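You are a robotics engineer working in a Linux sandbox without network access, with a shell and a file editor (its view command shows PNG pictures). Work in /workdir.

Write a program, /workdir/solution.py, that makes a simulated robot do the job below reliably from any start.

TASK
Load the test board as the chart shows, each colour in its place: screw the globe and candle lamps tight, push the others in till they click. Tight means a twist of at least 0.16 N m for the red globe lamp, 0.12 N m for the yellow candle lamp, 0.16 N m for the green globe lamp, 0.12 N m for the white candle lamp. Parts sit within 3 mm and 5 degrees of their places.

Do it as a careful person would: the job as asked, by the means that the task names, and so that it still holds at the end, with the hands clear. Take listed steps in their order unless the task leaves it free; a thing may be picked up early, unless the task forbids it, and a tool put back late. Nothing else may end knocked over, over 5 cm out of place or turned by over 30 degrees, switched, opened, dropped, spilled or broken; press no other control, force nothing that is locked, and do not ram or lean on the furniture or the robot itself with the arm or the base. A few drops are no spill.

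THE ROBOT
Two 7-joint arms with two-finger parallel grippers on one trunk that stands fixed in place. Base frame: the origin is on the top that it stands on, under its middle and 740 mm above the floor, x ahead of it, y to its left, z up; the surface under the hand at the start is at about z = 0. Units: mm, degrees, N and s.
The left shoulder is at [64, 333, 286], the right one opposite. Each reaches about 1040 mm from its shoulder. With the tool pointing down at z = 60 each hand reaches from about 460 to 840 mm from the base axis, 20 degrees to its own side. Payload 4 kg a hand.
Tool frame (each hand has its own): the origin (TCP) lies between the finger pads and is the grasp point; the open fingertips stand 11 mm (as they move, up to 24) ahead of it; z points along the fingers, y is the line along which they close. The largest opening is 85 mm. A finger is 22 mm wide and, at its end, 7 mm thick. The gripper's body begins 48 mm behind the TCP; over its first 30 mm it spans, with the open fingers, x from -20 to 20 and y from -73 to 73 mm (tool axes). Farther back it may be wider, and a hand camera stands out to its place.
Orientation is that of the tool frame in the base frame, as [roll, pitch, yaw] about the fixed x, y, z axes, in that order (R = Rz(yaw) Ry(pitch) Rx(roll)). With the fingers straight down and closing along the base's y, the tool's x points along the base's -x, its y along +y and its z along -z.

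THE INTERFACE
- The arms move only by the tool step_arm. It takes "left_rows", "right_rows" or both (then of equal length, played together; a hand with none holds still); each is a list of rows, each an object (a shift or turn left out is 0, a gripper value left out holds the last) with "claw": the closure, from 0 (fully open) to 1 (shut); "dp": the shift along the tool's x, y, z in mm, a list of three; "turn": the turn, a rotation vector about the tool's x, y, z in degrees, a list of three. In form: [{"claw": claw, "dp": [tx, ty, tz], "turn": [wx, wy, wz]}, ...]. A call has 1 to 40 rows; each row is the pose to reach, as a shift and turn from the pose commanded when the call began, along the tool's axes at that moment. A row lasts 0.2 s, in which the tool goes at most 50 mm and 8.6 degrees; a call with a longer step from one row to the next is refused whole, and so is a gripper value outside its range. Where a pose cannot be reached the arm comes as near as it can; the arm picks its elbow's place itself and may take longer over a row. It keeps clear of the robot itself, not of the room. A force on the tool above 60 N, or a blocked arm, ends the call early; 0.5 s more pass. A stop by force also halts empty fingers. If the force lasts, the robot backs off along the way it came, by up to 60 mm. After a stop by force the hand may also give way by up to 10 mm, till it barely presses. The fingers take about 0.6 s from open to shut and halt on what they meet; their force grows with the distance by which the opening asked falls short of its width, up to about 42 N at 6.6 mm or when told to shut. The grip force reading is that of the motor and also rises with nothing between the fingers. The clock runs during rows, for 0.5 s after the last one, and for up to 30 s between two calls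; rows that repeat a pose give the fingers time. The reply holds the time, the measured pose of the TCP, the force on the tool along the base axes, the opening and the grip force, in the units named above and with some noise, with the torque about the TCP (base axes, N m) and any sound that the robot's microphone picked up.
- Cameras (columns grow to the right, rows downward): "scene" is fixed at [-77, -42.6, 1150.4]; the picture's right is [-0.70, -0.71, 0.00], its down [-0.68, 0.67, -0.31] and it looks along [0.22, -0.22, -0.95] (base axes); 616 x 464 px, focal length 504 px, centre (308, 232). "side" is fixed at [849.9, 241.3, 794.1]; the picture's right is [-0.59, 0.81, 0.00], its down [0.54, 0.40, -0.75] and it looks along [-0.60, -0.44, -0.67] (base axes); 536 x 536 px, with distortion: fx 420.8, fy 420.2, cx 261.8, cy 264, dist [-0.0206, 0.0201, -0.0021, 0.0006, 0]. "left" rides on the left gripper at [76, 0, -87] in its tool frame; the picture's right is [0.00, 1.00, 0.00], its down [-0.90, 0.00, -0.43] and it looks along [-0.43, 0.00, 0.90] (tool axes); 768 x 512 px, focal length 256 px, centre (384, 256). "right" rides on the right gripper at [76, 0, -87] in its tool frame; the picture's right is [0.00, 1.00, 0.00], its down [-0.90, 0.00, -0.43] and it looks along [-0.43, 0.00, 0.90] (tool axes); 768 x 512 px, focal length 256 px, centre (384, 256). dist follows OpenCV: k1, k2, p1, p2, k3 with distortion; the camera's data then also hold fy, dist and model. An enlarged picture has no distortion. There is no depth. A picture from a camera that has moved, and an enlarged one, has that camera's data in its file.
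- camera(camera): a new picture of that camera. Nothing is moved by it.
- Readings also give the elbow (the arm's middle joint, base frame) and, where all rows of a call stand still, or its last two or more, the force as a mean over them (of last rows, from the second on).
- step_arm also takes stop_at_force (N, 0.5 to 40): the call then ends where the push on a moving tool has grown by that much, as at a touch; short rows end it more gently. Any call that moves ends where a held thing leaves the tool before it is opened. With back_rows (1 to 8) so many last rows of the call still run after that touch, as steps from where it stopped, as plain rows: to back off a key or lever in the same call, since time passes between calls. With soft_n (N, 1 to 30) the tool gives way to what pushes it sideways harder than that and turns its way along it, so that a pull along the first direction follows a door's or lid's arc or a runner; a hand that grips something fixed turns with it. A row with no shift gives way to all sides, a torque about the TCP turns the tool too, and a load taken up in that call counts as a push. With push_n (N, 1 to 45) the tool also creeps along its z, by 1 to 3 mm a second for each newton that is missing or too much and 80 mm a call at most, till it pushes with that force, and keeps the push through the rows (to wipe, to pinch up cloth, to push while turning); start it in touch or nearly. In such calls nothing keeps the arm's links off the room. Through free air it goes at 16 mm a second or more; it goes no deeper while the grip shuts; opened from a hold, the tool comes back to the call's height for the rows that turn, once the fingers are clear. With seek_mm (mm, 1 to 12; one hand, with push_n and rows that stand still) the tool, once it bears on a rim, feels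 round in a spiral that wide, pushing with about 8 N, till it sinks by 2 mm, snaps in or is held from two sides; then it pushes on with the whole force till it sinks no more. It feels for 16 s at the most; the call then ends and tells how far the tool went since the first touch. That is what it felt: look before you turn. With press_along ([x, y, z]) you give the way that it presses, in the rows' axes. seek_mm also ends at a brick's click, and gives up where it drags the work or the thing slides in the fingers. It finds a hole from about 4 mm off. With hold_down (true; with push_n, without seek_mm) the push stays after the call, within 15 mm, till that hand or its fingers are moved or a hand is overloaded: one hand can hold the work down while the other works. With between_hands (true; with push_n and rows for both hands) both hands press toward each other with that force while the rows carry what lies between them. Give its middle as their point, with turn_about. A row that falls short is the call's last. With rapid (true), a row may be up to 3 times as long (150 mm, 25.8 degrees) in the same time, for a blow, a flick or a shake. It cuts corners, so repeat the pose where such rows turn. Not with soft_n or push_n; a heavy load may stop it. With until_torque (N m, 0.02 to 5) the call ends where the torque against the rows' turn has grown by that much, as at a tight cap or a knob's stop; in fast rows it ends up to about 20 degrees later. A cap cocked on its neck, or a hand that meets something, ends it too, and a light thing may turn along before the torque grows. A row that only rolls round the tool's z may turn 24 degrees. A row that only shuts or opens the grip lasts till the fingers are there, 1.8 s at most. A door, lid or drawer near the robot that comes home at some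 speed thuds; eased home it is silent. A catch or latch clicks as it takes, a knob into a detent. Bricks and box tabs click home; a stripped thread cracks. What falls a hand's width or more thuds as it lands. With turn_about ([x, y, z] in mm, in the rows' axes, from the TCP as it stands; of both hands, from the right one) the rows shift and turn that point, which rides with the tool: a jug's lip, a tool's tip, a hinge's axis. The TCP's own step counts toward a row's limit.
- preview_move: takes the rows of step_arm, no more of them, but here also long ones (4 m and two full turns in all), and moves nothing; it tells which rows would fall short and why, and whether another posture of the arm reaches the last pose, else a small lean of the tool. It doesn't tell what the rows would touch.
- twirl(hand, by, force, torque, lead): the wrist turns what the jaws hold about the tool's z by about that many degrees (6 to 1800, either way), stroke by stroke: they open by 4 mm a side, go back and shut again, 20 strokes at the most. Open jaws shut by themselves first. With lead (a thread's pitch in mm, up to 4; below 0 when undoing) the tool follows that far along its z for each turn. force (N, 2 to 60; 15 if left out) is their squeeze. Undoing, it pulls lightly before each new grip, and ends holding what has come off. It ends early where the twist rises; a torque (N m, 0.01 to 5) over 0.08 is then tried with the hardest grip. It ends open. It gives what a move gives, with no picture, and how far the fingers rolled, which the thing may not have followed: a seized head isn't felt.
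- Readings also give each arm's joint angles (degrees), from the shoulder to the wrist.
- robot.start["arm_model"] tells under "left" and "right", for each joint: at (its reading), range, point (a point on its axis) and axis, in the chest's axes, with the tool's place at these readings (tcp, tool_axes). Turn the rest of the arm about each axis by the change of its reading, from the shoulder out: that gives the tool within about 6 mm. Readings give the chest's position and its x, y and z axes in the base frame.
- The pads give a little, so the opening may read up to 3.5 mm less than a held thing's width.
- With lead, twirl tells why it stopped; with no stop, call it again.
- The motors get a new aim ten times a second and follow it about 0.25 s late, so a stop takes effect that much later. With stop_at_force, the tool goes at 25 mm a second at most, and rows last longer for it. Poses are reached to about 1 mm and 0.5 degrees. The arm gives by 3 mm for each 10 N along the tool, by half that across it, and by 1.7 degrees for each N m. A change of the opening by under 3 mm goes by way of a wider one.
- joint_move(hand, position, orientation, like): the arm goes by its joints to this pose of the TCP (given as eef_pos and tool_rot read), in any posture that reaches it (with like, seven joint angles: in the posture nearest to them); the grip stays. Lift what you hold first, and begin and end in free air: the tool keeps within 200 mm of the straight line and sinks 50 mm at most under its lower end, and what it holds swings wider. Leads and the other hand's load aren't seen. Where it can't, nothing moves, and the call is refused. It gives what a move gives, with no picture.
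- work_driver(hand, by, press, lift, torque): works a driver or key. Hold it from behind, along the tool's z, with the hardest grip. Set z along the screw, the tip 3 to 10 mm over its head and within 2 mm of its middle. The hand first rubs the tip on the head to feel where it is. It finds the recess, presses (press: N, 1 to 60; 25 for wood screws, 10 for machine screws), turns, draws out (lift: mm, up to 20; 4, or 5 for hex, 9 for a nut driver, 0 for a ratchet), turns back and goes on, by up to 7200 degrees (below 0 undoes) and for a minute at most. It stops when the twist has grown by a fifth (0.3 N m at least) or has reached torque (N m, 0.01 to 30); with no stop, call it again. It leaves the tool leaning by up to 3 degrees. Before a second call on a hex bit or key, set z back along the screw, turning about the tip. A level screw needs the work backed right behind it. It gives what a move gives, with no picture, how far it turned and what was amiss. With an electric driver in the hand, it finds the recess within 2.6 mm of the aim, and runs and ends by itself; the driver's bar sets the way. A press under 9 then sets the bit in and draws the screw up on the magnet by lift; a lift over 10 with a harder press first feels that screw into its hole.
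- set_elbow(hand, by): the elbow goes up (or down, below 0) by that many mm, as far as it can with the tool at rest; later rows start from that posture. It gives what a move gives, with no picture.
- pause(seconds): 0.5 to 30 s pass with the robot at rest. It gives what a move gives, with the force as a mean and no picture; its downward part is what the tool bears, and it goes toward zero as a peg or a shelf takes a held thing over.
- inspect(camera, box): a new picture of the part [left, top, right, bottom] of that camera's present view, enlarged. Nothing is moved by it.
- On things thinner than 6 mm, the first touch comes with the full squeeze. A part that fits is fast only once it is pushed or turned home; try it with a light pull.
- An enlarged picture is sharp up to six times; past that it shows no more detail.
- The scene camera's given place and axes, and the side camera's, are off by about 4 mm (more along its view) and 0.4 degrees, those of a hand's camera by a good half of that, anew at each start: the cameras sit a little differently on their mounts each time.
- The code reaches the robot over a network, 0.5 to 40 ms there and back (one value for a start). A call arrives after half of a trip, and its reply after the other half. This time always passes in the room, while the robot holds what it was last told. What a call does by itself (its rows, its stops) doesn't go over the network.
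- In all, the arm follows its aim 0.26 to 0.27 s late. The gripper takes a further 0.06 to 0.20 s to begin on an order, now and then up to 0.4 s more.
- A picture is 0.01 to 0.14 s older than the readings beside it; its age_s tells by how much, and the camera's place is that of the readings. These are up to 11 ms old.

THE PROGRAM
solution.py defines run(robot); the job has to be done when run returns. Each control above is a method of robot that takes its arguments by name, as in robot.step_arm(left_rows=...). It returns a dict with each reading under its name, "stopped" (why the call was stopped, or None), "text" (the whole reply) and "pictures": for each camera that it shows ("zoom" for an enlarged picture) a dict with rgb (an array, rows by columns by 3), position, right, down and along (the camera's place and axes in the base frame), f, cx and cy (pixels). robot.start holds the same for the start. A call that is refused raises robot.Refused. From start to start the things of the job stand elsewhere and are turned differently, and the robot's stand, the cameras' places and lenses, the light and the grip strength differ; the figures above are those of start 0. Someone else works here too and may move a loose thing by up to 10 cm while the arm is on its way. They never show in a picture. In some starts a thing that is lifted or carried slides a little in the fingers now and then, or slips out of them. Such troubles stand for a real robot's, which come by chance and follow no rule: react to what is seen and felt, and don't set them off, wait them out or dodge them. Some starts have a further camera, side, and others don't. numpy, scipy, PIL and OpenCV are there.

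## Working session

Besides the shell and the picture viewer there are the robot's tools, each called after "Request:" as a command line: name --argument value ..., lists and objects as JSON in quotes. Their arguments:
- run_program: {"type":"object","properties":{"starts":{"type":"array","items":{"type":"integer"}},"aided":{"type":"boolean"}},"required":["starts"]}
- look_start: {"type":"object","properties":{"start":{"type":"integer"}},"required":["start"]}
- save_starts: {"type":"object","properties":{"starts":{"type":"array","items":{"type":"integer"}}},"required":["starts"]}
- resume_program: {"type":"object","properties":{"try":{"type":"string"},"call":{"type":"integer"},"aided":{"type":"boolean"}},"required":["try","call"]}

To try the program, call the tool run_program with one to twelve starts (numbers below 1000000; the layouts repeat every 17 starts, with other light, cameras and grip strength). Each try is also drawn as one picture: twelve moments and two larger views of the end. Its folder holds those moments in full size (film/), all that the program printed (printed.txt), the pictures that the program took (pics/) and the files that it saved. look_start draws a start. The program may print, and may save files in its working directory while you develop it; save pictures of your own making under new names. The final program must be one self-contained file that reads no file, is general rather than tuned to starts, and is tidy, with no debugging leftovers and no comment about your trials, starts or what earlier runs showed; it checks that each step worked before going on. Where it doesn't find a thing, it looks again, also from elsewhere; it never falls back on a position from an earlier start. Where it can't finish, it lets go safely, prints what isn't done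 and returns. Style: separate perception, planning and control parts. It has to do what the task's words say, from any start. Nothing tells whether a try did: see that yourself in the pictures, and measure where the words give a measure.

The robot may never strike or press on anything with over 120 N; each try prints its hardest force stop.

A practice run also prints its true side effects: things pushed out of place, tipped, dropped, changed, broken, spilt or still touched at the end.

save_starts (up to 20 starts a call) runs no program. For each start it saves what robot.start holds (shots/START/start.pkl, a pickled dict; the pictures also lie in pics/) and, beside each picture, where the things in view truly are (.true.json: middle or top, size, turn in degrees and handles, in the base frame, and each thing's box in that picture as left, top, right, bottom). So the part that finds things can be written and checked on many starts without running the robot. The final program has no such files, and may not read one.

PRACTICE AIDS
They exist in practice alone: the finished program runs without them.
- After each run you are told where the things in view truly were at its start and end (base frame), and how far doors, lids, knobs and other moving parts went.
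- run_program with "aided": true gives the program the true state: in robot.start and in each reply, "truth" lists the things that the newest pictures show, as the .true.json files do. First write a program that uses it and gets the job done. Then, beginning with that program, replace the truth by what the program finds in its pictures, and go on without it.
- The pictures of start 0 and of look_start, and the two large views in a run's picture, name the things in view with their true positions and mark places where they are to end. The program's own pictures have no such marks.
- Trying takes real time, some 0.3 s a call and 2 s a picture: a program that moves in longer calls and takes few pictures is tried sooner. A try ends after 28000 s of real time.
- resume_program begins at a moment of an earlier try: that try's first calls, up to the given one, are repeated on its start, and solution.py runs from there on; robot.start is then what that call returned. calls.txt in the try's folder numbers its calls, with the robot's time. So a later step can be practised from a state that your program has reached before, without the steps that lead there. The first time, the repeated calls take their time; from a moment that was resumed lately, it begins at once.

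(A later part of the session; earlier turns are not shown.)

Request:
run_program --starts '[103,105,107,114,115,116,117,118]' --aided true

```text
start 103: the program ran to its end; ended at 1254 s after 958 calls; force stops 0; side effects: none; picture: runs/024_start103/film.png
truly, at the start (base frame, mm): blue spot lamp middle [359.0, -641.0, 24.0], turned 173.0 degrees; orange spot lamp middle [378.0, -65.0, 24.0], turned -115.0 degrees; pink capsule lamp middle [294.0, -343.0, 27.0], turned -108.0 degrees; purple capsule lamp middle [120.0, 17.0, 29.0], turned 95.0 degrees; red globe lamp middle [415.0, -315.0, 44.0], turned 7.0 degrees; yellow candle lamp middle [532.0, 244.0, 47.0], turned 15.0 degrees; green globe lamp middle [85.0, 169.0, 44.0], turned -37.0 degrees; black tube lamp middle [420.0, 58.0, 51.0], turned -20.0 degrees; teal tube lamp middle [407.0, -203.0, 51.0], turned 47.0 degrees; loading chart middle [573.0, -138.0, 133.0], turned -94.0 degrees; parts crate middle [620.0, -610.0, 45.0], turned -92.0 degrees; lamp carrier middle [329.0, -455.0, 13.0], turned -89.0 degrees; lamp carrier middle [310.0, 165.0, 13.0], turned -90.0 degrees
truly, at the end (base frame, mm): blue spot lamp middle [249.0, -120.0, 52.0], turned -89.0 degrees; orange spot lamp middle [249.0, -240.0, 52.0], turned 88.0 degrees; pink capsule lamp middle [249.0, -60.0, 57.0], turned -91.0 degrees; purple capsule lamp middle [249.0, -180.0, 57.0], turned -90.0 degrees; red globe lamp middle [325.0, -24.0, 72.0], turned 53.0 degrees; yellow candle lamp middle [325.0, -108.0, 75.0], turned -41.0 degrees; green globe lamp middle [325.0, -192.0, 72.0], turned 145.0 degrees; white candle lamp middle [325.0, -276.0, 75.0], turned -158.0 degrees; black tube lamp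 middle [249.0, 0.0, 79.0], turned 90.0 degrees; teal tube lamp middle [249.0, -300.0, 79.0], turned 90.0 degrees
Setback: the green globe lamp could not be measured.
Setback: the orange spot lamp could not be measured.
Setback: the purple capsule lamp is no longer where it was.
Setback: the purple capsule lamp is no longer where it was.
Setback: the teal tube lamp is no longer where it was.
Setback: the black tube lamp is no longer where it was.
Setback: the black tube lamp could not be measured.
All lamps are in their sockets.

start 105: the program ran to its end; ended at 1300 s after 928 calls; force stops 0; side effects: none; picture: runs/024_start105/film.png
truly, at the start (base frame, mm): blue spot lamp middle [379.0, -273.0, 24.0], turned 33.0 degrees; orange spot lamp middle [117.0, 431.0, 24.0], turned -100.0 degrees; pink capsule lamp middle [47.0, -165.0, 29.0], turned -159.0 degrees; purple capsule lamp middle [195.0, 421.0, 29.0], turned -162.0 degrees; red globe lamp middle [157.0, -92.0, 44.0], turned -92.0 degrees; yellow candle lamp middle [171.0, 518.0, 47.0], turned -105.0 degrees; green globe lamp middle [271.0, 442.0, 22.0], turned 148.0 degrees; white candle lamp middle [142.0, -239.0, 47.0], turned -97.0 degrees; black tube lamp middle [426.0, 208.0, 51.0], turned 14.0 degrees; teal tube lamp middle [429.0, -115.0, 51.0], turned 117.0 degrees; loading chart middle [575.0, 120.0, 133.0], turned -94.0 degrees; lamp carrier middle [310.0, -115.0, 13.0], turned -90.0 degrees; parts crate middle [620.0, -260.0, 45.0], turned -92.0 degrees; lamp carrier middle [338.0, 541.0, 13.0], turned -101.0 degrees
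truly, at the end (base frame, mm): blue spot lamp middle [249.0, 230.0, 52.0], turned 91.0 degrees; orange spot lamp middle [249.0, 110.0, 52.0], turned 90.0 degrees; pink capsule lamp middle [249.0, 290.0, 57.0], turned -86.0 degrees; purple capsule lamp middle [249.0, 170.0, 57.0], turned -95.0 degrees; red globe lamp middle [325.0, 326.0, 72.0], turned 110.0 degrees; yellow candle lamp middle [325.0, 242.0, 75.0], turned -100.0 degrees; green globe lamp middle [325.0, 158.0, 72.0], turned -99.0 degrees; white candle lamp middle [325.0, 74.0, 75.0], turned -47.0 degrees; black tube lamp middle [249.0, 350.0, 79.0], turned 90.0 degrees; teal tube lamp middle [249.0, 50.0, 79.0], turned 90.0 degrees
Setback: the red globe lamp could not be measured.
Setback: the white candle lamp is no longer where it was.
Setback: the pink capsule lamp is no longer where it was.
Setback: the purple capsule lamp is no longer where it was.
Setback: the blue spot lamp is no longer where it was.
All lamps are in their sockets.

start 107: the program ran to its end; ended at 1531 s after 1204 calls; force stops 0; side effects: none; picture: runs/024_start107/film.png
truly, at the start (base frame, mm): blue spot lamp middle [464.0, -218.0, 24.0], turned 136.0 degrees; orange spot lamp middle [234.0, 437.0, 30.0], turned 0.0 degrees; pink capsule lamp middle [212.0, -97.0, 35.0], turned 29.0 degrees; purple capsule lamp middle [386.0, 217.0, 29.0], turned -169.0 degrees; red globe lamp middle [381.0, -108.0, 44.0], turned -29.0 degrees; yellow candle lamp middle [189.0, 285.0, 47.0], turned -131.0 degrees; green globe lamp middle [423.0, 555.0, 44.0], turned -45.0 degrees; white candle lamp middle [188.0, 74.0, 47.0], turned 36.0 degrees; black tube lamp middle [428.0, 284.0, 8.0], turned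 -160.0 degrees; teal tube lamp middle [457.0, -131.0, 51.0], turned 81.0 degrees; loading chart middle [573.0, 199.0, 133.0], turned -73.0 degrees; lamp carrier middle [189.0, -129.0, 13.0], turned -73.0 degrees; lamp carrier middle [271.0, 522.0, 13.0], turned -71.0 degrees; parts crate middle [620.0, -260.0, 45.0], turned -92.0 degrees
truly, at the end (base frame, mm): blue spot lamp middle [249.0, 230.0, 52.0], turned -90.0 degrees; orange spot lamp middle [249.0, 110.0, 52.0], turned -90.0 degrees; pink capsule lamp middle [249.0, 290.0, 57.0], turned 89.0 degrees; purple capsule lamp middle [249.0, 170.0, 57.0], turned -89.0 degrees; red globe lamp middle [325.0, 326.0, 72.0], turned 12.0 degrees; yellow candle lamp middle [325.0, 242.0, 75.0], turned 0.0 degrees; green globe lamp middle [325.0, 158.0, 72.0], turned -106.0 degrees; white candle lamp middle [325.0, 74.0, 75.0], turned 84.0 degrees; black tube lamp middle [429.0, 286.0, 8.0], turned -160.0 degrees; teal tube lamp middle [249.0, 50.0, 79.0], turned 90.0 degrees
Setback: the black tube lamp is not in the fingers as it should be.
Setback: no way was found to move the black tube lamp.
Setback: the purple capsule lamp is no longer where it was.
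Setback: the yellow candle lamp could not be measured.
Setback: the red globe lamp could not be measured.
Setback: the white candle lamp is no longer where it was.
Setback: the white candle lamp could not be measured.
Setback: no way was found to move the black tube lamp.
Setback: no way was found to move the black tube lamp.
Setback: no way was found to move the black tube lamp.
Setback: the pink capsule lamp could not be measured.
Setback: no way was found to move the black tube lamp.
Setback: no way was found to move the black tube lamp.
Setback: no way was found to move the black tube lamp.
Setback: no way was found to move the black tube lamp.
Not done: black tube lamp.

start 114: the program ran to its end; ended at 1457 s after 1128 calls; force stops 0; side effects: none; picture: runs/024_start114/film.png
truly, at the start (base frame, mm): blue spot lamp middle [393.0, 31.0, 24.0], turned 173.0 degrees; orange spot lamp middle [242.0, 557.0, 30.0], turned -40.0 degrees; pink capsule lamp middle [461.0, -88.0, 29.0], turned -12.0 degrees; purple capsule lamp middle [401.0, 434.0, 29.0], turned -55.0 degrees; red globe lamp middle [140.0, 175.0, 20.0], turned 102.0 degrees; yellow candle lamp middle [399.0, 350.0, 47.0], turned 16.0 degrees; green globe lamp middle [428.0, 505.0, 44.0], turned -148.0 degrees; white candle lamp middle [88.0, 42.0, 47.0], turned 82.0 degrees; black tube lamp middle [381.0, 280.0, 51.0], turned 61.0 degrees; teal tube lamp middle [154.0, 17.0, 51.0], turned 79.0 degrees; loading chart middle [556.0, 192.0, 133.0], turned -84.0 degrees; lamp carrier middle [268.0, 472.0, 13.0], turned -88.0 degrees; lamp carrier middle [310.0, -165.0, 13.0], turned -90.0 degrees
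truly, at the end (base frame, mm): blue spot lamp middle [249.0, 180.0, 52.0], turned 91.0 degrees; orange spot lamp middle [249.0, 60.0, 52.0], turned -91.0 degrees; pink capsule lamp middle [249.0, 240.0, 57.0], turned -88.0 degrees; purple capsule lamp middle [249.0, 120.0, 57.0], turned -87.0 degrees; red globe lamp middle [325.0, 276.0, 72.0], turned -33.0 degrees; yellow candle lamp middle [325.0, 192.0, 75.0], turned -9.0 degrees; green globe lamp middle [325.0, 108.0, 72.0], turned 134.0 degrees; white candle lamp middle [325.0, 24.0, 75.0], turned -56.0 degrees; black tube lamp middle [249.0, 300.0, 79.0], turned 90.0 degrees; teal tube lamp middle [249.0, 0.0, 79.0], turned 90.0 degrees
Setback: the green globe lamp could not be measured.
Setback: the white candle lamp is no longer where it was.
Setback: no clear way was found.
Setback: the orange spot lamp could not be measured.
Setback: the purple capsule lamp is no longer where it was.
Setback: the blue spot lamp is no longer where it was.
Setback: the pink capsule lamp is no longer where it was.
All lamps are in their sockets.

start 115: the program ran to its end; ended at 1253 s after 898 calls; force stops 0; side effects: none; picture: runs/024_start115/film.png
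truly, at the start (base frame, mm): blue spot lamp middle [182.0, -546.0, 24.0], turned -113.0 degrees; orange spot lamp middle [513.0, 279.0, 24.0], turned 78.0 degrees; pink capsule lamp middle [206.0, -330.0, 29.0], turned -42.0 degrees; purple capsule lamp middle [362.0, 350.0, 35.0], turned 54.0 degrees; red globe lamp middle [403.0, 20.0, 44.0], turned -137.0 degrees; green globe lamp middle [172.0, 319.0, 44.0], turned -129.0 degrees; white candle lamp middle [291.0, -502.0, 47.0], turned 12.0 degrees; black tube lamp middle [434.0, 345.0, 51.0], turned -153.0 degrees; teal tube lamp middle [406.0, -349.0, 51.0], turned -144.0 degrees; loading chart middle [594.0, -95.0, 133.0], turned -102.0 degrees; lamp carrier middle [310.0, 265.0, 13.0], turned -90.0 degrees; lamp carrier middle [310.0, -365.0, 13.0], turned -90.0 degrees; parts crate middle [620.0, -510.0, 45.0], turned -92.0 degrees
truly, at the end (base frame, mm): blue spot lamp middle [249.0, -20.0, 52.0], turned -89.0 degrees; orange spot lamp middle [249.0, -140.0, 52.0], turned -90.0 degrees; pink capsule lamp middle [249.0, 40.0, 57.0], turned 89.0 degrees; purple capsule lamp middle [249.0, -80.0, 57.0], turned 89.0 degrees; red globe lamp middle [325.0, 76.0, 72.0], turned -143.0 degrees; yellow candle lamp middle [325.0, -8.0, 75.0], turned 68.0 degrees; green globe lamp middle [325.0, -92.0, 72.0], turned 62.0 degrees; white candle lamp middle [325.0, -176.0, 75.0], turned 81.0 degrees; black tube lamp middle [249.0, 100.0, 79.0], turned 90.0 degrees; teal tube lamp middle [249.0, -200.0, 79.0], turned -90.0 degrees
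Setback: the teal tube lamp is no longer where it was.
Setback: the blue spot lamp is no longer where it was.
Setback: the orange spot lamp could not be measured.
Setback: the pink capsule lamp is no longer where it was.
Setback: no way was found to move the pink capsule lamp.
Setback: the purple capsule lamp is no longer where it was.
Setback: no way was found to move the pink capsule lamp.
Setback: no way was found to move the pink capsule lamp.
All lamps are in their sockets.

start 116: the program ran to its end; ended at 1448 s after 1098 calls; force stops 0; side effects: none; picture: runs/024_start116/film.png
truly, at the start (base frame, mm): blue spot lamp middle [278.0, -345.0, 24.0], turned -119.0 degrees; orange spot lamp middle [504.0, 399.0, 24.0], turned -164.0 degrees; pink capsule lamp middle [441.0, -45.0, 29.0], turned 44.0 degrees; purple capsule lamp middle [431.0, 346.0, 29.0], turned -39.0 degrees; red globe lamp middle [155.0, -257.0, 44.0], turned -45.0 degrees; yellow candle lamp middle [451.0, 596.0, 47.0], turned -91.0 degrees; green globe lamp middle [170.0, 383.0, 44.0], turned 134.0 degrees; white candle lamp middle [426.0, 76.0, 47.0], turned 133.0 degrees; black tube lamp middle [341.0, 624.0, 8.0], turned -175.0 degrees; teal tube lamp middle [279.0, -194.0, 57.0], turned -13.0 degrees; lamp carrier middle [310.0, 465.0, 13.0], turned -90.0 degrees; loading chart middle [584.0, 89.0, 133.0], turned -86.0 degrees; lamp carrier middle [280.0, -151.0, 13.0], turned -90.0 degrees; parts crate middle [620.0, -310.0, 45.0], turned -92.0 degrees
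truly, at the end (base frame, mm): blue spot lamp middle [249.0, 180.0, 52.0], turned -89.0 degrees; orange spot lamp middle [249.0, 60.0, 52.0], turned -88.0 degrees; pink capsule lamp middle [249.0, 240.0, 57.0], turned 89.0 degrees; purple capsule lamp middle [249.0, 120.0, 57.0], turned 90.0 degrees; red globe lamp middle [325.0, 276.0, 72.0], turned 35.0 degrees; yellow candle lamp middle [325.0, 192.0, 75.0], turned -140.0 degrees; green globe lamp middle [325.0, 108.0, 72.0], turned -10.0 degrees; white candle lamp middle [325.0, 24.0, 75.0], turned 136.0 degrees; black tube lamp middle [249.0, 300.0, 79.0], turned 93.0 degrees; teal tube lamp middle [249.0, 0.0, 79.0], turned -89.0 degrees
Setback: the blue spot lamp is no longer where it was.
Setback: the orange spot lamp could not be measured.
Setback: the purple capsule lamp is no longer where it was.
Setback: the pink capsule lamp is no longer where it was.
Setback: the teal tube lamp could not be measured.
All lamps are in their sockets.

start 117: the program ran to its end; ended at 1823 s after 1276 calls; force stops 0; side effects: none; picture: runs/024_start117/film.png
truly, at the start (base frame, mm): blue spot lamp middle [320.0, -178.0, 30.0], turned 134.0 degrees; orange spot lamp middle [148.0, 256.0, 24.0], turned 104.0 degrees; pink capsule lamp middle [136.0, -103.0, 29.0], turned -43.0 degrees; purple capsule lamp middle [204.0, 468.0, 29.0], turned 139.0 degrees; red globe lamp middle [254.0, -425.0, 44.0], turned -159.0 degrees; yellow candle lamp middle [438.0, 384.0, 47.0], turned -167.0 degrees; green globe lamp middle [422.0, 297.0, 20.0], turned -98.0 degrees; white candle lamp middle [424.0, -335.0, 47.0], turned 79.0 degrees; black tube lamp middle [313.0, 351.0, 57.0], turned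 32.0 degrees; teal tube lamp middle [112.0, -165.0, 51.0], turned 126.0 degrees; loading chart middle [536.0, -34.0, 133.0], turned -80.0 degrees; lamp carrier middle [310.0, 365.0, 13.0], turned -90.0 degrees; parts crate middle [620.0, -410.0, 45.0], turned -92.0 degrees; lamp carrier middle [310.0, -265.0, 13.0], turned -90.0 degrees
truly, at the end (base frame, mm): blue spot lamp middle [249.0, 80.0, 52.0], turned -90.0 degrees; orange spot lamp middle [249.0, -40.0, 52.0], turned 89.0 degrees; pink capsule lamp middle [249.0, 140.0, 57.0], turned 85.0 degrees; purple capsule lamp middle [249.0, 20.0, 57.0], turned -92.0 degrees; red globe lamp middle [325.0, 176.0, 72.0], turned -141.0 degrees; yellow candle lamp middle [325.0, 92.0, 75.0], turned -20.0 degrees; green globe lamp middle [325.0, 8.0, 72.0], turned -98.0 degrees; white candle lamp middle [325.0, -76.0, 75.0], turned 134.0 degrees; black tube lamp middle [249.0, 200.0, 79.0], turned -90.0 degrees; teal tube lamp middle [249.0, -100.0, 79.0], turned 90.0 degrees
Setback: the red globe lamp could not be measured.
Setback: the yellow candle lamp could not be measured.
Setback: the purple capsule lamp is no longer where it was.
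Setback: the blue spot lamp could not be measured.
Setback: the blue spot lamp was not found.
Setback: the pink capsule lamp is no longer where it was.
Setback: the orange spot lamp could not be measured.
All lamps are in their sockets.

start 118: the program ran to its end; ended at 2082 s after 2016 calls; force stops 0; side effects: none; picture: runs/024_start118/film.png
truly, at the start (base frame, mm): blue spot lamp middle [288.0, -355.0, 17.0], turned -40.0 degrees; orange spot lamp middle [386.0, 175.0, 24.0], turned 104.0 degrees; pink capsule lamp middle [152.0, -76.0, 29.0], turned 166.0 degrees; purple capsule lamp middle [145.0, 370.0, 29.0], turned 110.0 degrees; red globe lamp middle [320.0, -213.0, 44.0], turned -56.0 degrees; yellow candle lamp middle [115.0, 126.0, 47.0], turned 157.0 degrees; green globe lamp middle [450.0, 287.0, 44.0], turned 79.0 degrees; white candle lamp middle [228.0, -396.0, 47.0], turned 15.0 degrees; black tube lamp middle [141.0, 271.0, 51.0], turned -59.0 degrees; teal tube lamp middle [234.0, -279.0, 51.0], turned 53.0 degrees; loading chart middle [585.0, -82.0, 133.0], turned -82.0 degrees; lamp carrier middle [362.0, -328.0, 13.0], turned -94.0 degrees; lamp carrier middle [310.0, 315.0, 13.0], turned -90.0 degrees; parts crate middle [620.0, -460.0, 45.0], turned -92.0 degrees
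truly, at the end (base frame, mm): blue spot lamp middle [249.0, 30.0, 52.0], turned 90.0 degrees; orange spot lamp middle [249.0, -90.0, 52.0], turned 89.0 degrees; pink capsule lamp middle [249.0, 90.0, 57.0], turned -89.0 degrees; purple capsule lamp middle [249.0, -30.0, 57.0], turned -90.0 degrees; red globe lamp middle [325.0, 126.0, 72.0], turned -26.0 degrees; yellow candle lamp middle [325.0, 42.0, 75.0], turned -17.0 degrees; green globe lamp middle [325.0, -42.0, 72.0], turned 32.0 degrees; white candle lamp middle [325.0, -126.0, 75.0], turned 20.0 degrees; black tube lamp middle [249.0, 150.0, 79.0], turned -90.0 degrees; teal tube lamp middle [129.0, -243.0, 15.0], turned 156.0 degrees
Setback: the yellow candle lamp could not be measured.
Setback: the purple capsule lamp is no longer where it was.
Setback: the pink capsule lamp is no longer where it was.
Setback: the teal tube lamp is no longer where it was.
Setback: no way was found to move the teal tube lamp.
Setback: the black tube lamp is no longer where it was.
Setback: no way was found to move the teal tube lamp.
Setback: no way was found to move the teal tube lamp.
Setback: no way was found to move the teal tube lamp.
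Setback: no way was found to move the teal tube lamp.
Setback: no way was found to move the teal tube lamp.
Setback: no way was found to move the teal tube lamp.
Setback: no way was found to move the teal tube lamp.
Not done: teal tube lamp.
```

```bash
cd /workdir; ls; ls src dev bak data runs | head -150; wc -l src/*.py
```

```text
bak
data
dev
mont.py
mont2.py
pics
runs
shots
solution.py
src
start0
tools_ls.py
v
bak:
src_0105
src_0150
src_0300
src_0400
src_0500
src_0815
src_1215
src_1320

data:
023_start106
023_start108
023_start111
023_start113

dev:
board0.npy
brief.sh
build.sh
c1.py
c2.py
cl.sh
ctx.sh
data.py
e1.py
ed.py
f1.py
f2.py
g1.py
g2.py
g3.py
g4.py
g5.py
h1.py
h2.py
h3.py
h4.py
h5.py
h6.py
h7.py
job.py
k1.py
k2.py
k3.py
k4.py
m1.py
p1.py
p2.py
p3.py
p4.py
p5.py
p6.py
pp.sh
q1.py
q10.py
q11.py
q12.py
q13.py
q14.py
q2.py
q3.py
q4.py
q5.py
q6.py
q7.py
q8.py
q9.py
s1.py
sol.py
sol_old.py
t1.py
t2.py
t3.py
t4.py
tail_drop.py
tail_flip.py
tail_log.py
tail_probe.py
tail_quiet.py
tail_survey.py
tail_topple.py
tail_yaw.py
tr.py
two.sh
undefined.py
v1.py
v2.py
vw.py
xlib.py

runs:
002_start0
004_start0
005_start0
006_start0
007_start0
008_start1
008_start3
008_start5
008_start6
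009_start1
009_start11
009_start12
009_start14
009_start15
009_start16
009_start3
009_start4
009_start5
009_start6
009_start8
009_start9
010_start0
011_start1
011_start11
011_start16
011_start4
012_start16
013_start18
013_start19
013_start20
013_start22
013_start23
013_start24
013_start25
013_start26
013_start29
013_start30
013_start31
013_start32
015_start39
016_start34
016_start35
016_start37
016_start38
016_start40
016_start43
016_start44
016_start45
016_start46
016_start48
016_start49
016_start50
017_start51
018_start51
019_start58
020_start53
020_start57
020_start59
   183 src/00_base.py
   226 src/10_shapes.py
   100 src/15_world.py
   124 src/20_view.py
   183 src/22_search.py
   213 src/24_fit.py
   106 src/26_lamps.py
    94 src/28_measure.py
    16 src/40_head.py
   102 src/41_arm.py
   112 src/42_route.py
    93 src/44_looks.py
   163 src/46_grasps.py
   133 src/48_sockets.py
   192 src/60_control.py
   223 src/70_scout.py
   269 src/74_loader.py
    48 src/78_run.py
  2580 total
```

```bash
cd /workdir; cat dev/build.sh; cat dev/ctx.sh; ls runs/024_start107; cat runs/024_start107/printed.txt | head -50; grep -n -i "black" runs/024_start107/dev.txt | head -80
```

```text
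#!/bin/bash
# usage: dev/build.sh [dev tail files]
cd /workdir; cat src/*.py "$@" > solution.py; cat src/*.py > dev/sol.py; python -c "import ast;ast.parse(open('/workdir/solution.py').read())"; wc -l solution.py
#!/bin/bash
# ctx.sh RUN before after [pattern]: context of the setbacks
/workdir/dev/cl.sh /workdir/runs/$1/dev.txt | grep -v "PREVIEW\|set_elbow" | grep -B${2:-6} -A${3:-2} "${4:-Setback}" | sed -E "s/'press_along': array\([^)]*\),? ?//; s/hand out of reach, approached as far as the arm can/OOR/; s/'stop_at_force'/saf/; s/'the (left|right) tool went sinc?e?'/went/" | cut -c1-${5:-190}
calls.txt
dev.txt
film
film.png
job.pkl
pics
printed.txt
solution.py
Setback: the black tube lamp is not in the fingers as it should be.
Setback: no way was found to move the black tube lamp.
Setback: the purple capsule lamp is no longer where it was.
Setback: the yellow candle lamp could not be measured.
Setback: the red globe lamp could not be measured.
Setback: the white candle lamp is no longer where it was.
Setback: the white candle lamp could not be measured.
Setback: no way was found to move the black tube lamp.
Setback: no way was found to move the black tube lamp.
Setback: no way was found to move the black tube lamp.
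Setback: the pink capsule lamp could not be measured.
Setback: no way was found to move the black tube lamp.
Setback: no way was found to move the black tube lamp.
Setback: no way was found to move the black tube lamp.
Setback: no way was found to move the black tube lamp.
Not done: black tube lamp.
29:[60 68s]    find black 1.16 tip [411.3 331.2  10.3] tilt 91.7 yaw 19.7 ERR(0) [ 0.4 -0.3  0.8] tilt 93 dyaw -0.3 cpu 0.7
31:[60 68s] >> examine:black
35:[70 95s]    find black 0.96 tip [411.1 331.3  10.8] tilt 92.8 yaw 20.3 ERR(0) [ 0.6 -0.1  0.3] tilt 93 dyaw 0.3 cpu 0.1
36:[70 95s]    measure_lamp black 3 q 0.75 tip [411.1 331.3  10.8] tilt 92.8 yaw 20.3 ERR(0) [ 0.6 -0.1  0.3] tilt 93 dyaw 0.3 cpu 0.1
39:[75 105s] >> pick:black
41:[78 113s]    measure_lamp black 4 q 0.73 tip [411.  331.3  10.7] tilt 92.7 yaw 20.3 ERR(0) [ 0.5 -0.   0.3] tilt 93 dyaw 0.3 cpu 0.2
43:[81 116s]    measure_lamp black 5 q 0.73 tip [410.9 331.3  10.6] tilt 92.6 yaw 20.3 ERR(0) [0.4 0.  0.3] tilt 93 dyaw 0.3 cpu 0.2
46:[85 120s] PRINT Setback: the black tube lamp is not in the fingers as it should be.
49:[87 123s] >> find_again:black
53:[96 131s]    find black 1.07 tip [411.8 333.3  10.4] tilt 92.7 yaw 19.9 ERR(0) [-0.1 -0.2  0. ] tilt 93 dyaw -0.1 cpu 0.4
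54:[96 131s] >> examine:black
58:[106 141s]    find black 0.94 tip [412.  333.1  11.3] tilt 92.7 yaw 20.1 ERR(0) [ 0.3 -0.3  0.9] tilt 93 dyaw 0.1 cpu 1.0
59:[106 141s]    measure_lamp black 3 q 0.73 tip [412.  333.1  11.3] tilt 92.7 yaw 20.1 ERR(0) [ 0.3 -0.3  0.9] tilt 93 dyaw 0.1 cpu 0.1
61:[106 141s] PRINT Setback: no way was found to move the black tube lamp.
88:[150 204s] >> examine:black
499:[739 1015s] >> examine:black
503:[749 1023s]    find black 0.85 tip [411.6 333.4  11.2] tilt 92.8 yaw 19.9 ERR(0) [-0.2 -0.1  0.6] tilt 93 dyaw -0.1 cpu 0.9
504:[749 1023s]    measure_lamp black 3 q 0.64 tip [411.6 333.4  11.2] tilt 92.8 yaw 19.9 ERR(0) [-0.2 -0.   0.6] tilt 93 dyaw -0.1 cpu 0.1
506:[749 1023s] PRINT Setback: no way was found to move the black tube lamp.
532:[805 1069s] >> examine:black
536:[815 1077s]    find black 0.98 tip [412.2 332.7  11.2] tilt 92.7 yaw 20.1 ERR(0) [ 0.5 -0.7  0.8] tilt 93 dyaw 0.1 cpu 0.2
537:[815 1077s]    measure_lamp black 3 q 0.75 tip [412.2 332.7  11.2] tilt 92.7 yaw 20.1 ERR(0) [ 0.5 -0.7  0.7] tilt 93 dyaw 0.1 cpu 0.1
539:[815 1077s] PRINT Setback: no way was found to move the black tube lamp.
565:[855 1125s] >> examine:black
569:[865 1133s]    find black 0.84 tip [412.2 333.4  10.8] tilt 92.8 yaw 20.0 ERR(0) [0.4 0.1 0.3] tilt 93 dyaw 0.0 cpu 0.9
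570:[865 1133s]    measure_lamp black 3 q 0.66 tip [412.2 333.5  10.8] tilt 92.8 yaw 20.0 ERR(0) [0.4 0.1 0.3] tilt 93 dyaw 0.0 cpu 0.1
572:[865 1133s] PRINT Setback: no way was found to move the black tube lamp.
753:[1147 1450s] >> examine:black
757:[1157 1458s]    find black 0.69 tip [412.2 333.3  10.9] tilt 92.9 yaw 19.7 ERR(0) [ 0.2 -0.2  0.3] tilt 93 dyaw -0.3 cpu 0.9
758:[1157 1458s]    measure_lamp black 3 q 0.53 tip [412.2 333.3  10.9] tilt 92.9 yaw 19.7 ERR(0) [ 0.2 -0.2  0.3] tilt 93 dyaw -0.3 cpu 0.1
760:[1157 1458s] PRINT Setback: no way was found to move the black tube lamp.
763:[1160 1467s] >> examine:black
767:[1170 1475s]    find black 0.74 tip [412.  333.   10.7] tilt 92.9 yaw 19.9 ERR(0) [ 0.1 -0.4  0.1] tilt 93 dyaw -0.1 cpu 1.2
768:[1170 1475s]    measure_lamp black 3 q 0.56 tip [412.1 333.1  10.9] tilt 92.8 yaw 19.9 ERR(0) [ 0.3 -0.3  0.4] tilt 93 dyaw -0.1 cpu 0.2
770:[1170 1475s] PRINT Setback: no way was found to move the black tube lamp.
773:[1173 1484s] >> examine:black
777:[1183 1492s]    find black 0.79 tip [412.2 333.1  11. ] tilt 93.0 yaw 19.8 ERR(0) [ 0.4 -0.3  0.4] tilt 93 dyaw -0.2 cpu 0.8
778:[1183 1492s]    measure_lamp black 3 q 0.60 tip [412.2 333.1  10.9] tilt 92.9 yaw 19.8 ERR(0) [ 0.4 -0.3  0.3] tilt 93 dyaw -0.2 cpu 0.2
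780:[1183 1492s] PRINT Setback: no way was found to move the black tube lamp.
783:[1186 1501s] >> examine:black
787:[1196 1509s]    find black 0.84 tip [412.  333.1  11.2] tilt 92.9 yaw 19.9 ERR(0) [ 0.2 -0.3  0.6] tilt 93 dyaw -0.1 cpu 0.7
788:[1196 1509s]    measure_lamp black 3 q 0.66 tip [412.  333.1  11.2] tilt 92.9 yaw 19.9 ERR(0) [ 0.2 -0.3  0.6] tilt 93 dyaw -0.1 cpu 0.1
790:[1196 1509s] PRINT Setback: no way was found to move the black tube lamp.
795:[1203 1530s] PRINT Not done: black tube lamp.
```

```bash
cd /workdir; cat src/00_base.py src/10_shapes.py
```

```text
"""Loads a lamp test board as its chart shows, with two arms and their hand cameras.

Parts of this file: geometry and the shapes of things, perception, planning, control, the job.
Lengths are in mm, angles in degrees, and a pose is a 4 x 4 matrix in the robot's base frame.
"""
import collections
import contextlib
import copy
import functools
import heapq
import itertools
from dataclasses import dataclass, field, replace

import cv2
import numpy as np
from scipy import ndimage
from scipy.optimize import least_squares
from scipy.spatial import ConvexHull
from scipy.spatial.transform import Rotation

# ======================================================================================
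# Geometry
# ======================================================================================

X_AXIS, Y_AXIS, UP = np.eye(3)
SIDES = ("left", "right")


def first(pair):
    return pair[0]


def norm(v):
    return np.linalg.norm(v, axis=-1)


def unit(v):
    return v / np.maximum(norm(v), 1e-9)[..., None]


def wrap(angle, period=360.0):
    return (angle + period / 2) % period - period / 2


def heading(v):
    return np.degrees(np.arctan2(v[..., 1], v[..., 0]))


def angle_between(a, b):
    return np.degrees(np.arccos(np.clip((unit(a) * unit(b)).sum(-1), -1, 1)))


def pose(position=(0, 0, 0), axes=np.eye(3)):
    result = np.eye(4)
    result[:3, :3], result[:3, 3] = axes, position
    return result


def turn(vector, about=(0, 0, 0)):
    """The turn by a rotation vector about a point."""
    axes = cv2.Rodrigues(np.radians(np.asarray(vector, float)))[0]
    return pose(about - axes @ about, axes)


def turn_vector(T):
    return Rotation.from_matrix(T[:3, :3]).as_rotvec(degrees=True)


def unwound(vectors):
    """A series of rotation vectors that goes on smoothly where it passes half a turn."""
    series = [np.zeros(3)]
    for v in vectors:
        series.append(min((v, v - 360 * unit(v)), key=lambda w: norm(w - series[-1])))
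    return series[1:]


def swing(a, b):
    """Rotation vector of the smallest turn that takes direction a to b."""
    axis = np.cross(a, b)
    return unit(axis if norm(axis) > 1e-9 else np.cross(a, (0.3, 0.5, 0.8))) * angle_between(a, b)


def flat_pose(x, y, yaw=0.0, z=0.0):
    return pose((x, y, z)) @ turn(UP * yaw)


def raised(T, height):
    return pose(UP * height) @ T


def inverse(T):
    return pose(-T[:3, 3] @ T[:3, :3], T[:3, :3].T)


def place(T, points):
    """Points given in the frame T (or in each of a stack of frames), in the outer frame."""
    points = np.asarray(points, float)
    shift = T[..., :3, 3]
    return points @ np.swapaxes(T[..., :3, :3], -1, -2) + (shift if points.ndim == 1 else shift[..., None, :])


def grid(*axes):
    return np.stack(np.meshgrid(*axes, indexing="ij"), -1).reshape(-1, len(axes)).astype(float)


def spaced(low, high, step):
    return np.linspace(low, high, int(np.ceil((high - low) / step)) + 1)


@dataclass(eq=False)
class Solid:
    """A box or a cylinder along its z, grown all round by a radius."""
    pose: np.ndarray
    half: tuple
    radius: float = 0.0
    round: bool = False

    def moved(self, T):
        return Solid(T @ self.pose, self.half, self.radius, self.round)

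    def grown(self, margin):
        return replace(self, radius=self.radius + margin)

    def distance(self, points):
        local = np.abs((points - self.pose[:3, 3]) @ self.pose[:3, :3])
        if self.round:
            beyond = np.stack([norm(local[..., :2]) - self.half[0], local[..., 2] - self.half[2]], -1)
        else:
            beyond = local - self.half
        return norm(np.maximum(beyond, 0)) + np.minimum(beyond.max(-1), 0) - self.radius

    def corners(self):
        """Points whose convex hull is the solid, or a little more."""
        if self.round or self.radius:
            around = np.radians(np.arange(0, 360, 22.5))
            r, h = self.half[0] + self.radius, self.half[2] + 0.7 * self.radius
            return place(self.pose, [(r * np.cos(a), r * np.sin(a), z) for a in around for z in (-h, h)])
        return place(self.pose, grid(*[(-h, h) for h in self.half]))


def box(x, y, z):
    """The box between two bounds on each axis."""
    bounds = np.array([x, y, z], float)
    return Solid(pose(bounds.mean(1)), tuple(np.ptp(bounds, axis=1) / 2))


def cylinder(radius, z, x=0.0, y=0.0):
    return Solid(pose((x, y, np.mean(z))), (radius, radius, np.ptp(z) / 2), round=True)


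def rod(a, b, radius):
    along = np.subtract(b, a)
    return Solid(pose(np.add(a, b) / 2) @ turn(swing(UP, along)), (0, 0, norm(along) / 2), radius)


class Obstacles:
    """A set of solids that tells how far points are from them."""

    def __init__(self, solids):
        self.solids = list(solids)
        centres = np.array([s.pose[:3, 3] for s in self.solids]).reshape(-1, 3)
        reach = np.array([np.abs(s.pose[:3, :3]) @ s.half + s.radius for s in self.solids]).reshape(-1, 3)
        self.low, self.high = centres - reach, centres + reach

    def distance(self, points, limit=30.0):
        """The distance of each point from the nearest solid, up to a limit."""
        flat = points.reshape(-1, 3)
        result = np.full(len(flat), float(limit))
        x, y, z = np.ascontiguousarray(flat.T)
        near = (self.low - limit < flat.max(0)).all(1) & (self.high + limit > flat.min(0)).all(1)
        for i in np.flatnonzero(near):
            low, high = self.low[i] - limit, self.high[i] + limit
            close = np.flatnonzero((z < high[2]) & (y > low[1]) & (y < high[1]) & (x > low[0]) & (x < high[0]))
            if len(close):
                result[close] = np.minimum(result[close], self.solids[i].distance(flat[close]))
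        return result.reshape(points.shape[:-1])

    def hides(self, eye, points):
        """Whether a solid lies between an eye (or each of a column of eyes) and each of the points."""
        shares = np.linspace(0, 1, 60)[1:-1, None] ** 1.5
        return (self.distance(points[..., None, :] + shares * (eye - points)[..., None, :], 1.0) < 0).any(-1)


# ======================================================================================
# The shapes of the lamps, of the things around them and of the robot's hands
# ======================================================================================

@dataclass(eq=False)
class Piece:
    """A convex piece of a lamp. Its finish is a colour's name, or "own" for the lamp's colour."""
    finish: str
    corners: np.ndarray
    solids: list

    def hull(self):
        return ConvexHull(self.corners)

    def contains(self, points):
        return (points @ self.hull.equations[:, :3].T + self.hull.equations[:, 3]).max(1) < 0


def lathed(finish, profile, x=0.0):
    """A round piece, given by (height, radius) pairs."""
    around = np.radians(np.arange(0, 360, 10))
    corners = np.array([(x + r * np.cos(a), r * np.sin(a), z) for z, r in profile for a in around])
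    heights, radii = np.transpose(profile)
    cuts = spaced(heights[0], heights[-1], 9.0 if np.ptp(radii) > 5 else 100.0)
    solids = [cylinder(np.interp(np.linspace(a, b, 5), heights, radii).max(), (a, b), x)
              for a, b in zip(cuts, cuts[1:])]
    return Piece(finish, corners, solids)


def block(finish, length, width, heights, x=0.0, rounding=0.0):
    solid = box((x - length / 2, x + length / 2), (-width / 2, width / 2), heights)
    outward = unit(grid(*[(0, 1, 2)] * 3)[1:]) if rounding else np.zeros((1, 3))
    corners = (solid.half + rounding * (outward - 1)) * grid(*[(-1, 1)] * 3)[:, None]
    return Piece(finish, place(solid.pose, corners.reshape(-1, 3)), [solid])


@dataclass(eq=False)
class Hold:
    """Where the jaws can close on a lamp."""
    width: float
    heights: tuple              # along the lamp, the best first
    directions: tuple = ()      # from the lamp's x, where its shape sets them
    flat: bool = False          # whether the jaws turn the lamp until its flats lie on them
    cost: float = 0.0
    lengthwise: bool = False    # whether the jaws close on its two ends

    @property
    def covers_base(self):
        """Whether a finger is on the part that goes into the socket: that is only good for moving the lamp aside."""
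        return self.lengthwise or self.heights[0] < 20


@dataclass(eq=False)
class Kind:
    """A type of lamp. Its frame starts at the tip of its base: z runs to its top, x along its plug."""
    name: str
    colours: tuple
    pieces: list
    holds: list
    socket_top: float
    socket_half: tuple      # outer half sizes of the socket, across and along the board
    lead: float = 0.0       # of its thread; 0 for a lamp that is pushed in
    tight: float = 0.0      # the least twist that counts as tight, N m
    plug_top: float = 0.0   # of a round lamp whose turn shows only in its plug
    lying_tilt: float = 90.0
    steady: bool = False    # whether it stays standing when it is put down

    def corners(self):
        return np.vstack([piece.corners for piece in self.pieces])

    def length(self):
        return self.corners[:, 2].max()

    def heart(self):
        """The middle of the largest piece that has the lamp's colour."""
        own = max((p.corners for p in self.pieces if p.finish == "own"), key=lambda c: np.ptp(c, axis=0).prod())
        return UP * (0.6 * own[:, 2].min() + 0.4 * own[:, 2].max())

    def solids(self):
        return [solid for piece in self.pieces for solid in piece.solids]

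    def surface(self):
        """Points spread evenly over its surface, with the outward direction and the finish at each."""
        random, parts = np.random.default_rng(0), []
        for piece in self.pieces:
            triangles = piece.corners[piece.hull.simplices]
            areas = norm(np.cross(triangles[:, 1] - triangles[:, 0], triangles[:, 2] - triangles[:, 0])) / 2
            picked = random.choice(len(areas), int(areas.sum() / 2), p=areas / areas.sum())
            points = np.einsum("nk,nkj->nj", random.dirichlet((1, 1, 1), len(picked)), triangles[picked])
            normals = piece.hull.equations[picked, :3]
            bare = ~np.any([other.contains(points + 0.5 * normals) for other in self.pieces], axis=0)
            parts.append((points[bare], normals[bare], np.full(bare.sum(), piece.finish, object)))
        points, normals, finishes = map(np.concatenate, zip(*parts))
        picked, distance = [], np.full(len(points), np.inf)
        while len(picked) < 160:
            picked.append(distance.argmax())
            distance = np.minimum(distance, norm(points - points[picked[-1]]))
        return points[picked], normals[picked], finishes[picked]

    def skin(self):
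        """Points for collision checks."""
        return np.vstack([self.surface[0], self.corners[::7]])


GLOBE = Kind(
    "globe", ("red", "green"),
    [lathed("metal", [(0, 4.5), (1.5, 5.5), (4, 9), (7, 12), (8.5, 13), (26, 13)]),
     lathed("own", [(26, 13), (32, 13.7)]),
     lathed("own", [(32, 13.7), (40, 15.5)]),
     lathed("own", [(40, 15.5), (47, 19)]),
     lathed("own", [(47, 19), (55, 22.7), (59.5, 24), (64, 24.2), (69.5, 23), (74.5, 20.9), (79.5, 17.5),
                    (85, 11.3), (87.3, 5.5), (88, 0.1)])],
    holds=[Hold(48.5, (63.5,)), Hold(26, (15,), cost=2)],
    socket_top=50.0, socket_half=(21, 21), lead=3.6, tight=0.16, lying_tilt=78.0)
CANDLE = Kind(
    "candle", ("yellow", "white"),
    [lathed("metal", [(0, 3), (3, 4.3), (6, 6.3), (8, 6.9), (23, 6.9)]),
     lathed("own", [(23, 8.2), (29, 10.3)]),
     lathed("own", [(29, 10.3), (37, 15), (44, 17), (50, 17.5), (58, 17), (66, 15.2), (75, 12.2), (84.3, 8.4),
                    (91.2, 4.8), (93.6, 3.1), (94.5, 0.5)])],
    holds=[Hold(34.5, (51,)), Hold(13.8, (11, 6), cost=2)],
    socket_top=49.0, socket_half=(15, 15), lead=2.8, tight=0.12, lying_tilt=96.0)
TUBE = Kind(
    "tube", ("black", "teal"),
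    [block("own", 15.6, 12.3, (0, 16)), block("own", 32, 17.6, (16, 36.5), rounding=3.8)]
    + [lathed("white", [(36.3, 6.05), (95, 6.05), (98, 5.3), (100.2, 3.1), (101, 0.1)], x) for x in (-7.2, 7.2)],
    holds=[Hold(12.4, (78, 60), (90, 270), flat=True), Hold(27, (78, 60), (0, 180), cost=0.5),
           Hold(32.4, (33,), (0, 180), flat=True, cost=0.5), Hold(15.6, (-2,), (0, 180), flat=True, cost=2)],
    socket_top=43.5, socket_half=(12, 19), lying_tilt=93.0, steady=True)
CAPSULE = Kind(
    "capsule", ("pink", "purple"),
    [block("white", 13, 5, (0, 12.5)), lathed("white", [(12.5, 8.4), (24, 8.4)]),
     lathed("own", [(24, 8), (50, 8), (53.5, 7.3), (56.2, 5.2), (57.6, 2.6), (58, 0.1)])],
    holds=[Hold(16.4, (41, 46)), Hold(58, (29,), cost=2, lengthwise=True)],
    socket_top=40.6, socket_half=(9, 13), plug_top=12.0)
SPOT = Kind(
    "spot", ("blue", "orange"),
    [block("metal", 1.6, 1.6, (0, 7), x) for x in (-2.65, 2.65)]
    + [block("white", 15.6, 9.8, (7.4, 18)), lathed("mirror", [(17.8, 9.3), (25.6, 16.9), (34, 21.4), (39.5, 24)]),
       lathed("own", [(39.5, 25.1), (46.4, 25.1)]), lathed("metal", [(46.4, 25), (47, 25)]),
       lathed("own", [(47, 22.3), (47.1, 22.3)])],
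    holds=[Hold(48.3, (43.5,), tuple(range(15, 360, 30)), flat=True), Hold(15.6, (12.5,), (0, 180), flat=True, cost=2)],
    socket_top=43.0, socket_half=(11, 14), plug_top=17.0, lying_tilt=64.0)
KINDS = (GLOBE, CANDLE, SPOT, CAPSULE, TUBE)
TWIN = {a: b for kind in KINDS for a, b in (kind.colours, kind.colours[::-1])}     # the other colour of the same kind

# The board's frame: x from its front row to its back row, y to the left along the rows.
BOARD_HALF, BOARD_TOP = (80.0, 187.5), 22.0
SEAT_HEIGHT = 28.0      # of the tip of a lamp that is home
THREAD_TURNS = 3.0      # from where a thread takes to where it is home
SOCKETS = ([(kind, -38.0, 150.0 - 60 * i) for i, kind in enumerate((TUBE, CAPSULE, SPOT, CAPSULE, SPOT, TUBE))]
           + [(kind, 38.0, 126.0 - 84 * i) for i, kind in enumerate((GLOBE, CANDLE, GLOBE, CANDLE))])
BOARD_SOLIDS = [box((-BOARD_HALF[0], BOARD_HALF[0]), (-BOARD_HALF[1], BOARD_HALF[1]), (0, BOARD_TOP))]
SOCKET_SOLIDS = [cylinder(k.socket_half[0], (BOARD_TOP, k.socket_top), x, y) if k.lead else
                 box((x - k.socket_half[0], x + k.socket_half[0]), (y - k.socket_half[1], y + k.socket_half[1]),
                     (BOARD_TOP, k.socket_top)) for k, x, y in SOCKETS]

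# The chart is an A3 sheet on a slanted stand. On the sheet x runs up the slope and y to the left.
SHEET = pose((-97, 0, 0)) @ turn(Y_AXIS * -60)
SHEET_X, SHEET_HALF_WIDTH = (4.0, 308.0), 210.0
CHART_SOLIDS = [box(SHEET_X, (-210, 210), (-70, 1)).moved(SHEET), box((-15, 105), (-210, 210), (0, 140))]
CHART_CELLS = ([({TUBE: 86.0, CAPSULE: 102.0, SPOT: 107.0}[kind], y * 1.067) for kind, _, y in SOCKETS[:6]]
               + [(221.0, y * 1.067) for _, _, y in SOCKETS[6:]])      # the drawing for each socket

CARRIER_HALF, CARRIER_TOP = (66.0, 92.0), 6.0
CARRIER_HOLDERS = ((37, -60, 20), (37, 0, 14), (37, 60, 20), (-34, -35, 14), (-34, 35, 14))
CARRIER_SOLIDS = ([box((-66, 66), (-92, 92), (0, CARRIER_TOP))]
                  + [box((x - r, x + r), (y - r, y + r), (0, 25)) for x, y, r in CARRIER_HOLDERS])
CRATE_HALF, CRATE_TOP = (85.0, 130.0), 90.0
CRATE_SOLIDS = [box((-85, 85), (-130, 130), (0, CRATE_TOP))]

# The trunk's post stands at the origin. The bench has a low back board, and walls may stand beside it.
POST_SOLIDS = [cylinder(51, (0, 38)), box((-46, 46), (-32, 32), (30, 58)), cylinder(30, (50, 90)),
               box((-115, 67), (-31, 31), (83, 104)), rod((-3, 0, 100), (-180, 0, 500), 24)]
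BENCH_X, BENCH_HALF_WIDTH = (-100.0, 725.0), 650.0

PAD_HALF_WIDTH, PAD_LENGTH, FULL_OPENING = 11.0, 37.5, 85.0
PALM = box((-20, 20), (-36, 36), (-80, -48))
HAND_CAMERA = pose((76, 0, -87), np.array([(0, 1, 0), (-0.9026, 0, -0.4304), (-0.4304, 0, 0.9026)]).T)
HAND_PICTURE, HAND_FOCAL = np.array([768, 512]), 256.0


def fingertip(opening):
    """How far the fingertips stand ahead of the TCP."""
    return np.sqrt(57.0 ** 2 - (opening / 2 - 4.5) ** 2) - 32.3


def hand_parts(opening):
    """The hand as prisms in the tool frame: (x bounds, outline in y and z). The two pads come first."""
    t, h = fingertip(opening), opening / 2
    finger = [(11.0, [(h, t), (h + 7, t), (h + 7, t - PAD_LENGTH), (h, t - PAD_LENGTH)]),
              (8.0, [(h + 7, t - 5), (h + 13, t - 8), (h + 14, t - 38), (h + 7, t - 38)]),
              (19.5, [(h + 1, t - 39), (h + 13, t - 39), (19, -88), (7, -88)]),
              (14.0, [(h + 7, t - 38), (h + 20, t - 40), (h + 32, t - 52), (68 + h / 8, -68 - h / 5),
                      (64, -100), (30, -100)])]
    parts = [((-x, x), np.multiply(outline, (side, 1))) for x, outline in finger for side in (1, -1)]
    for x, y, z in (((-20, 20), 36, (-50, -80)), ((-39, 39), 39, (-75, -140)), ((-62, -39), 20, (-80, -125))):
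        parts.append((x, np.array([(-y, z[0]), (y, z[0]), (y, z[1]), (-y, z[1])], float)))
    return parts


@functools.lru_cache(maxsize=None)
def hand_points(opening):
    """Points on the surface of the hand, its camera and the wrist, for collision checks."""
    mounts = [((58, 96), 18, (-76, -116)), ((39, 60), 12, (-100, -135)), ((35, 80), 47, (-138, -180))]
    mounts = [(x, np.array([(-y, z[0]), (y, z[0]), (y, z[1]), (-y, z[1])], float)) for x, y, z in mounts]
    points = []
    for i, (x, outline) in enumerate(hand_parts(opening) + mounts):
        step = 6.0 if i < 4 else 13.0
        rim = np.vstack([np.linspace(a, b, int(norm(b - a) / step) + 1, endpoint=False)
                         for a, b in zip(outline, np.roll(outline, -1, 0))])
        face = [p for p in grid(*[spaced(a, b, step) for a, b in zip(outline.min(0), outline.max(0))])
                if cv2.pointPolygonTest(outline.astype(np.float32), tuple(p), True) > 3]
        points += [(a, *p) for a in spaced(*x, step + 2) for p in rim] + [(a, *p) for a in x for p in face]
    around = np.radians(np.arange(0, 360, 24))
    points += [(45 * np.cos(a), 45 * np.sin(a), -z) for a in around for z in range(140, 270, 20)]
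    return np.array(points)
```

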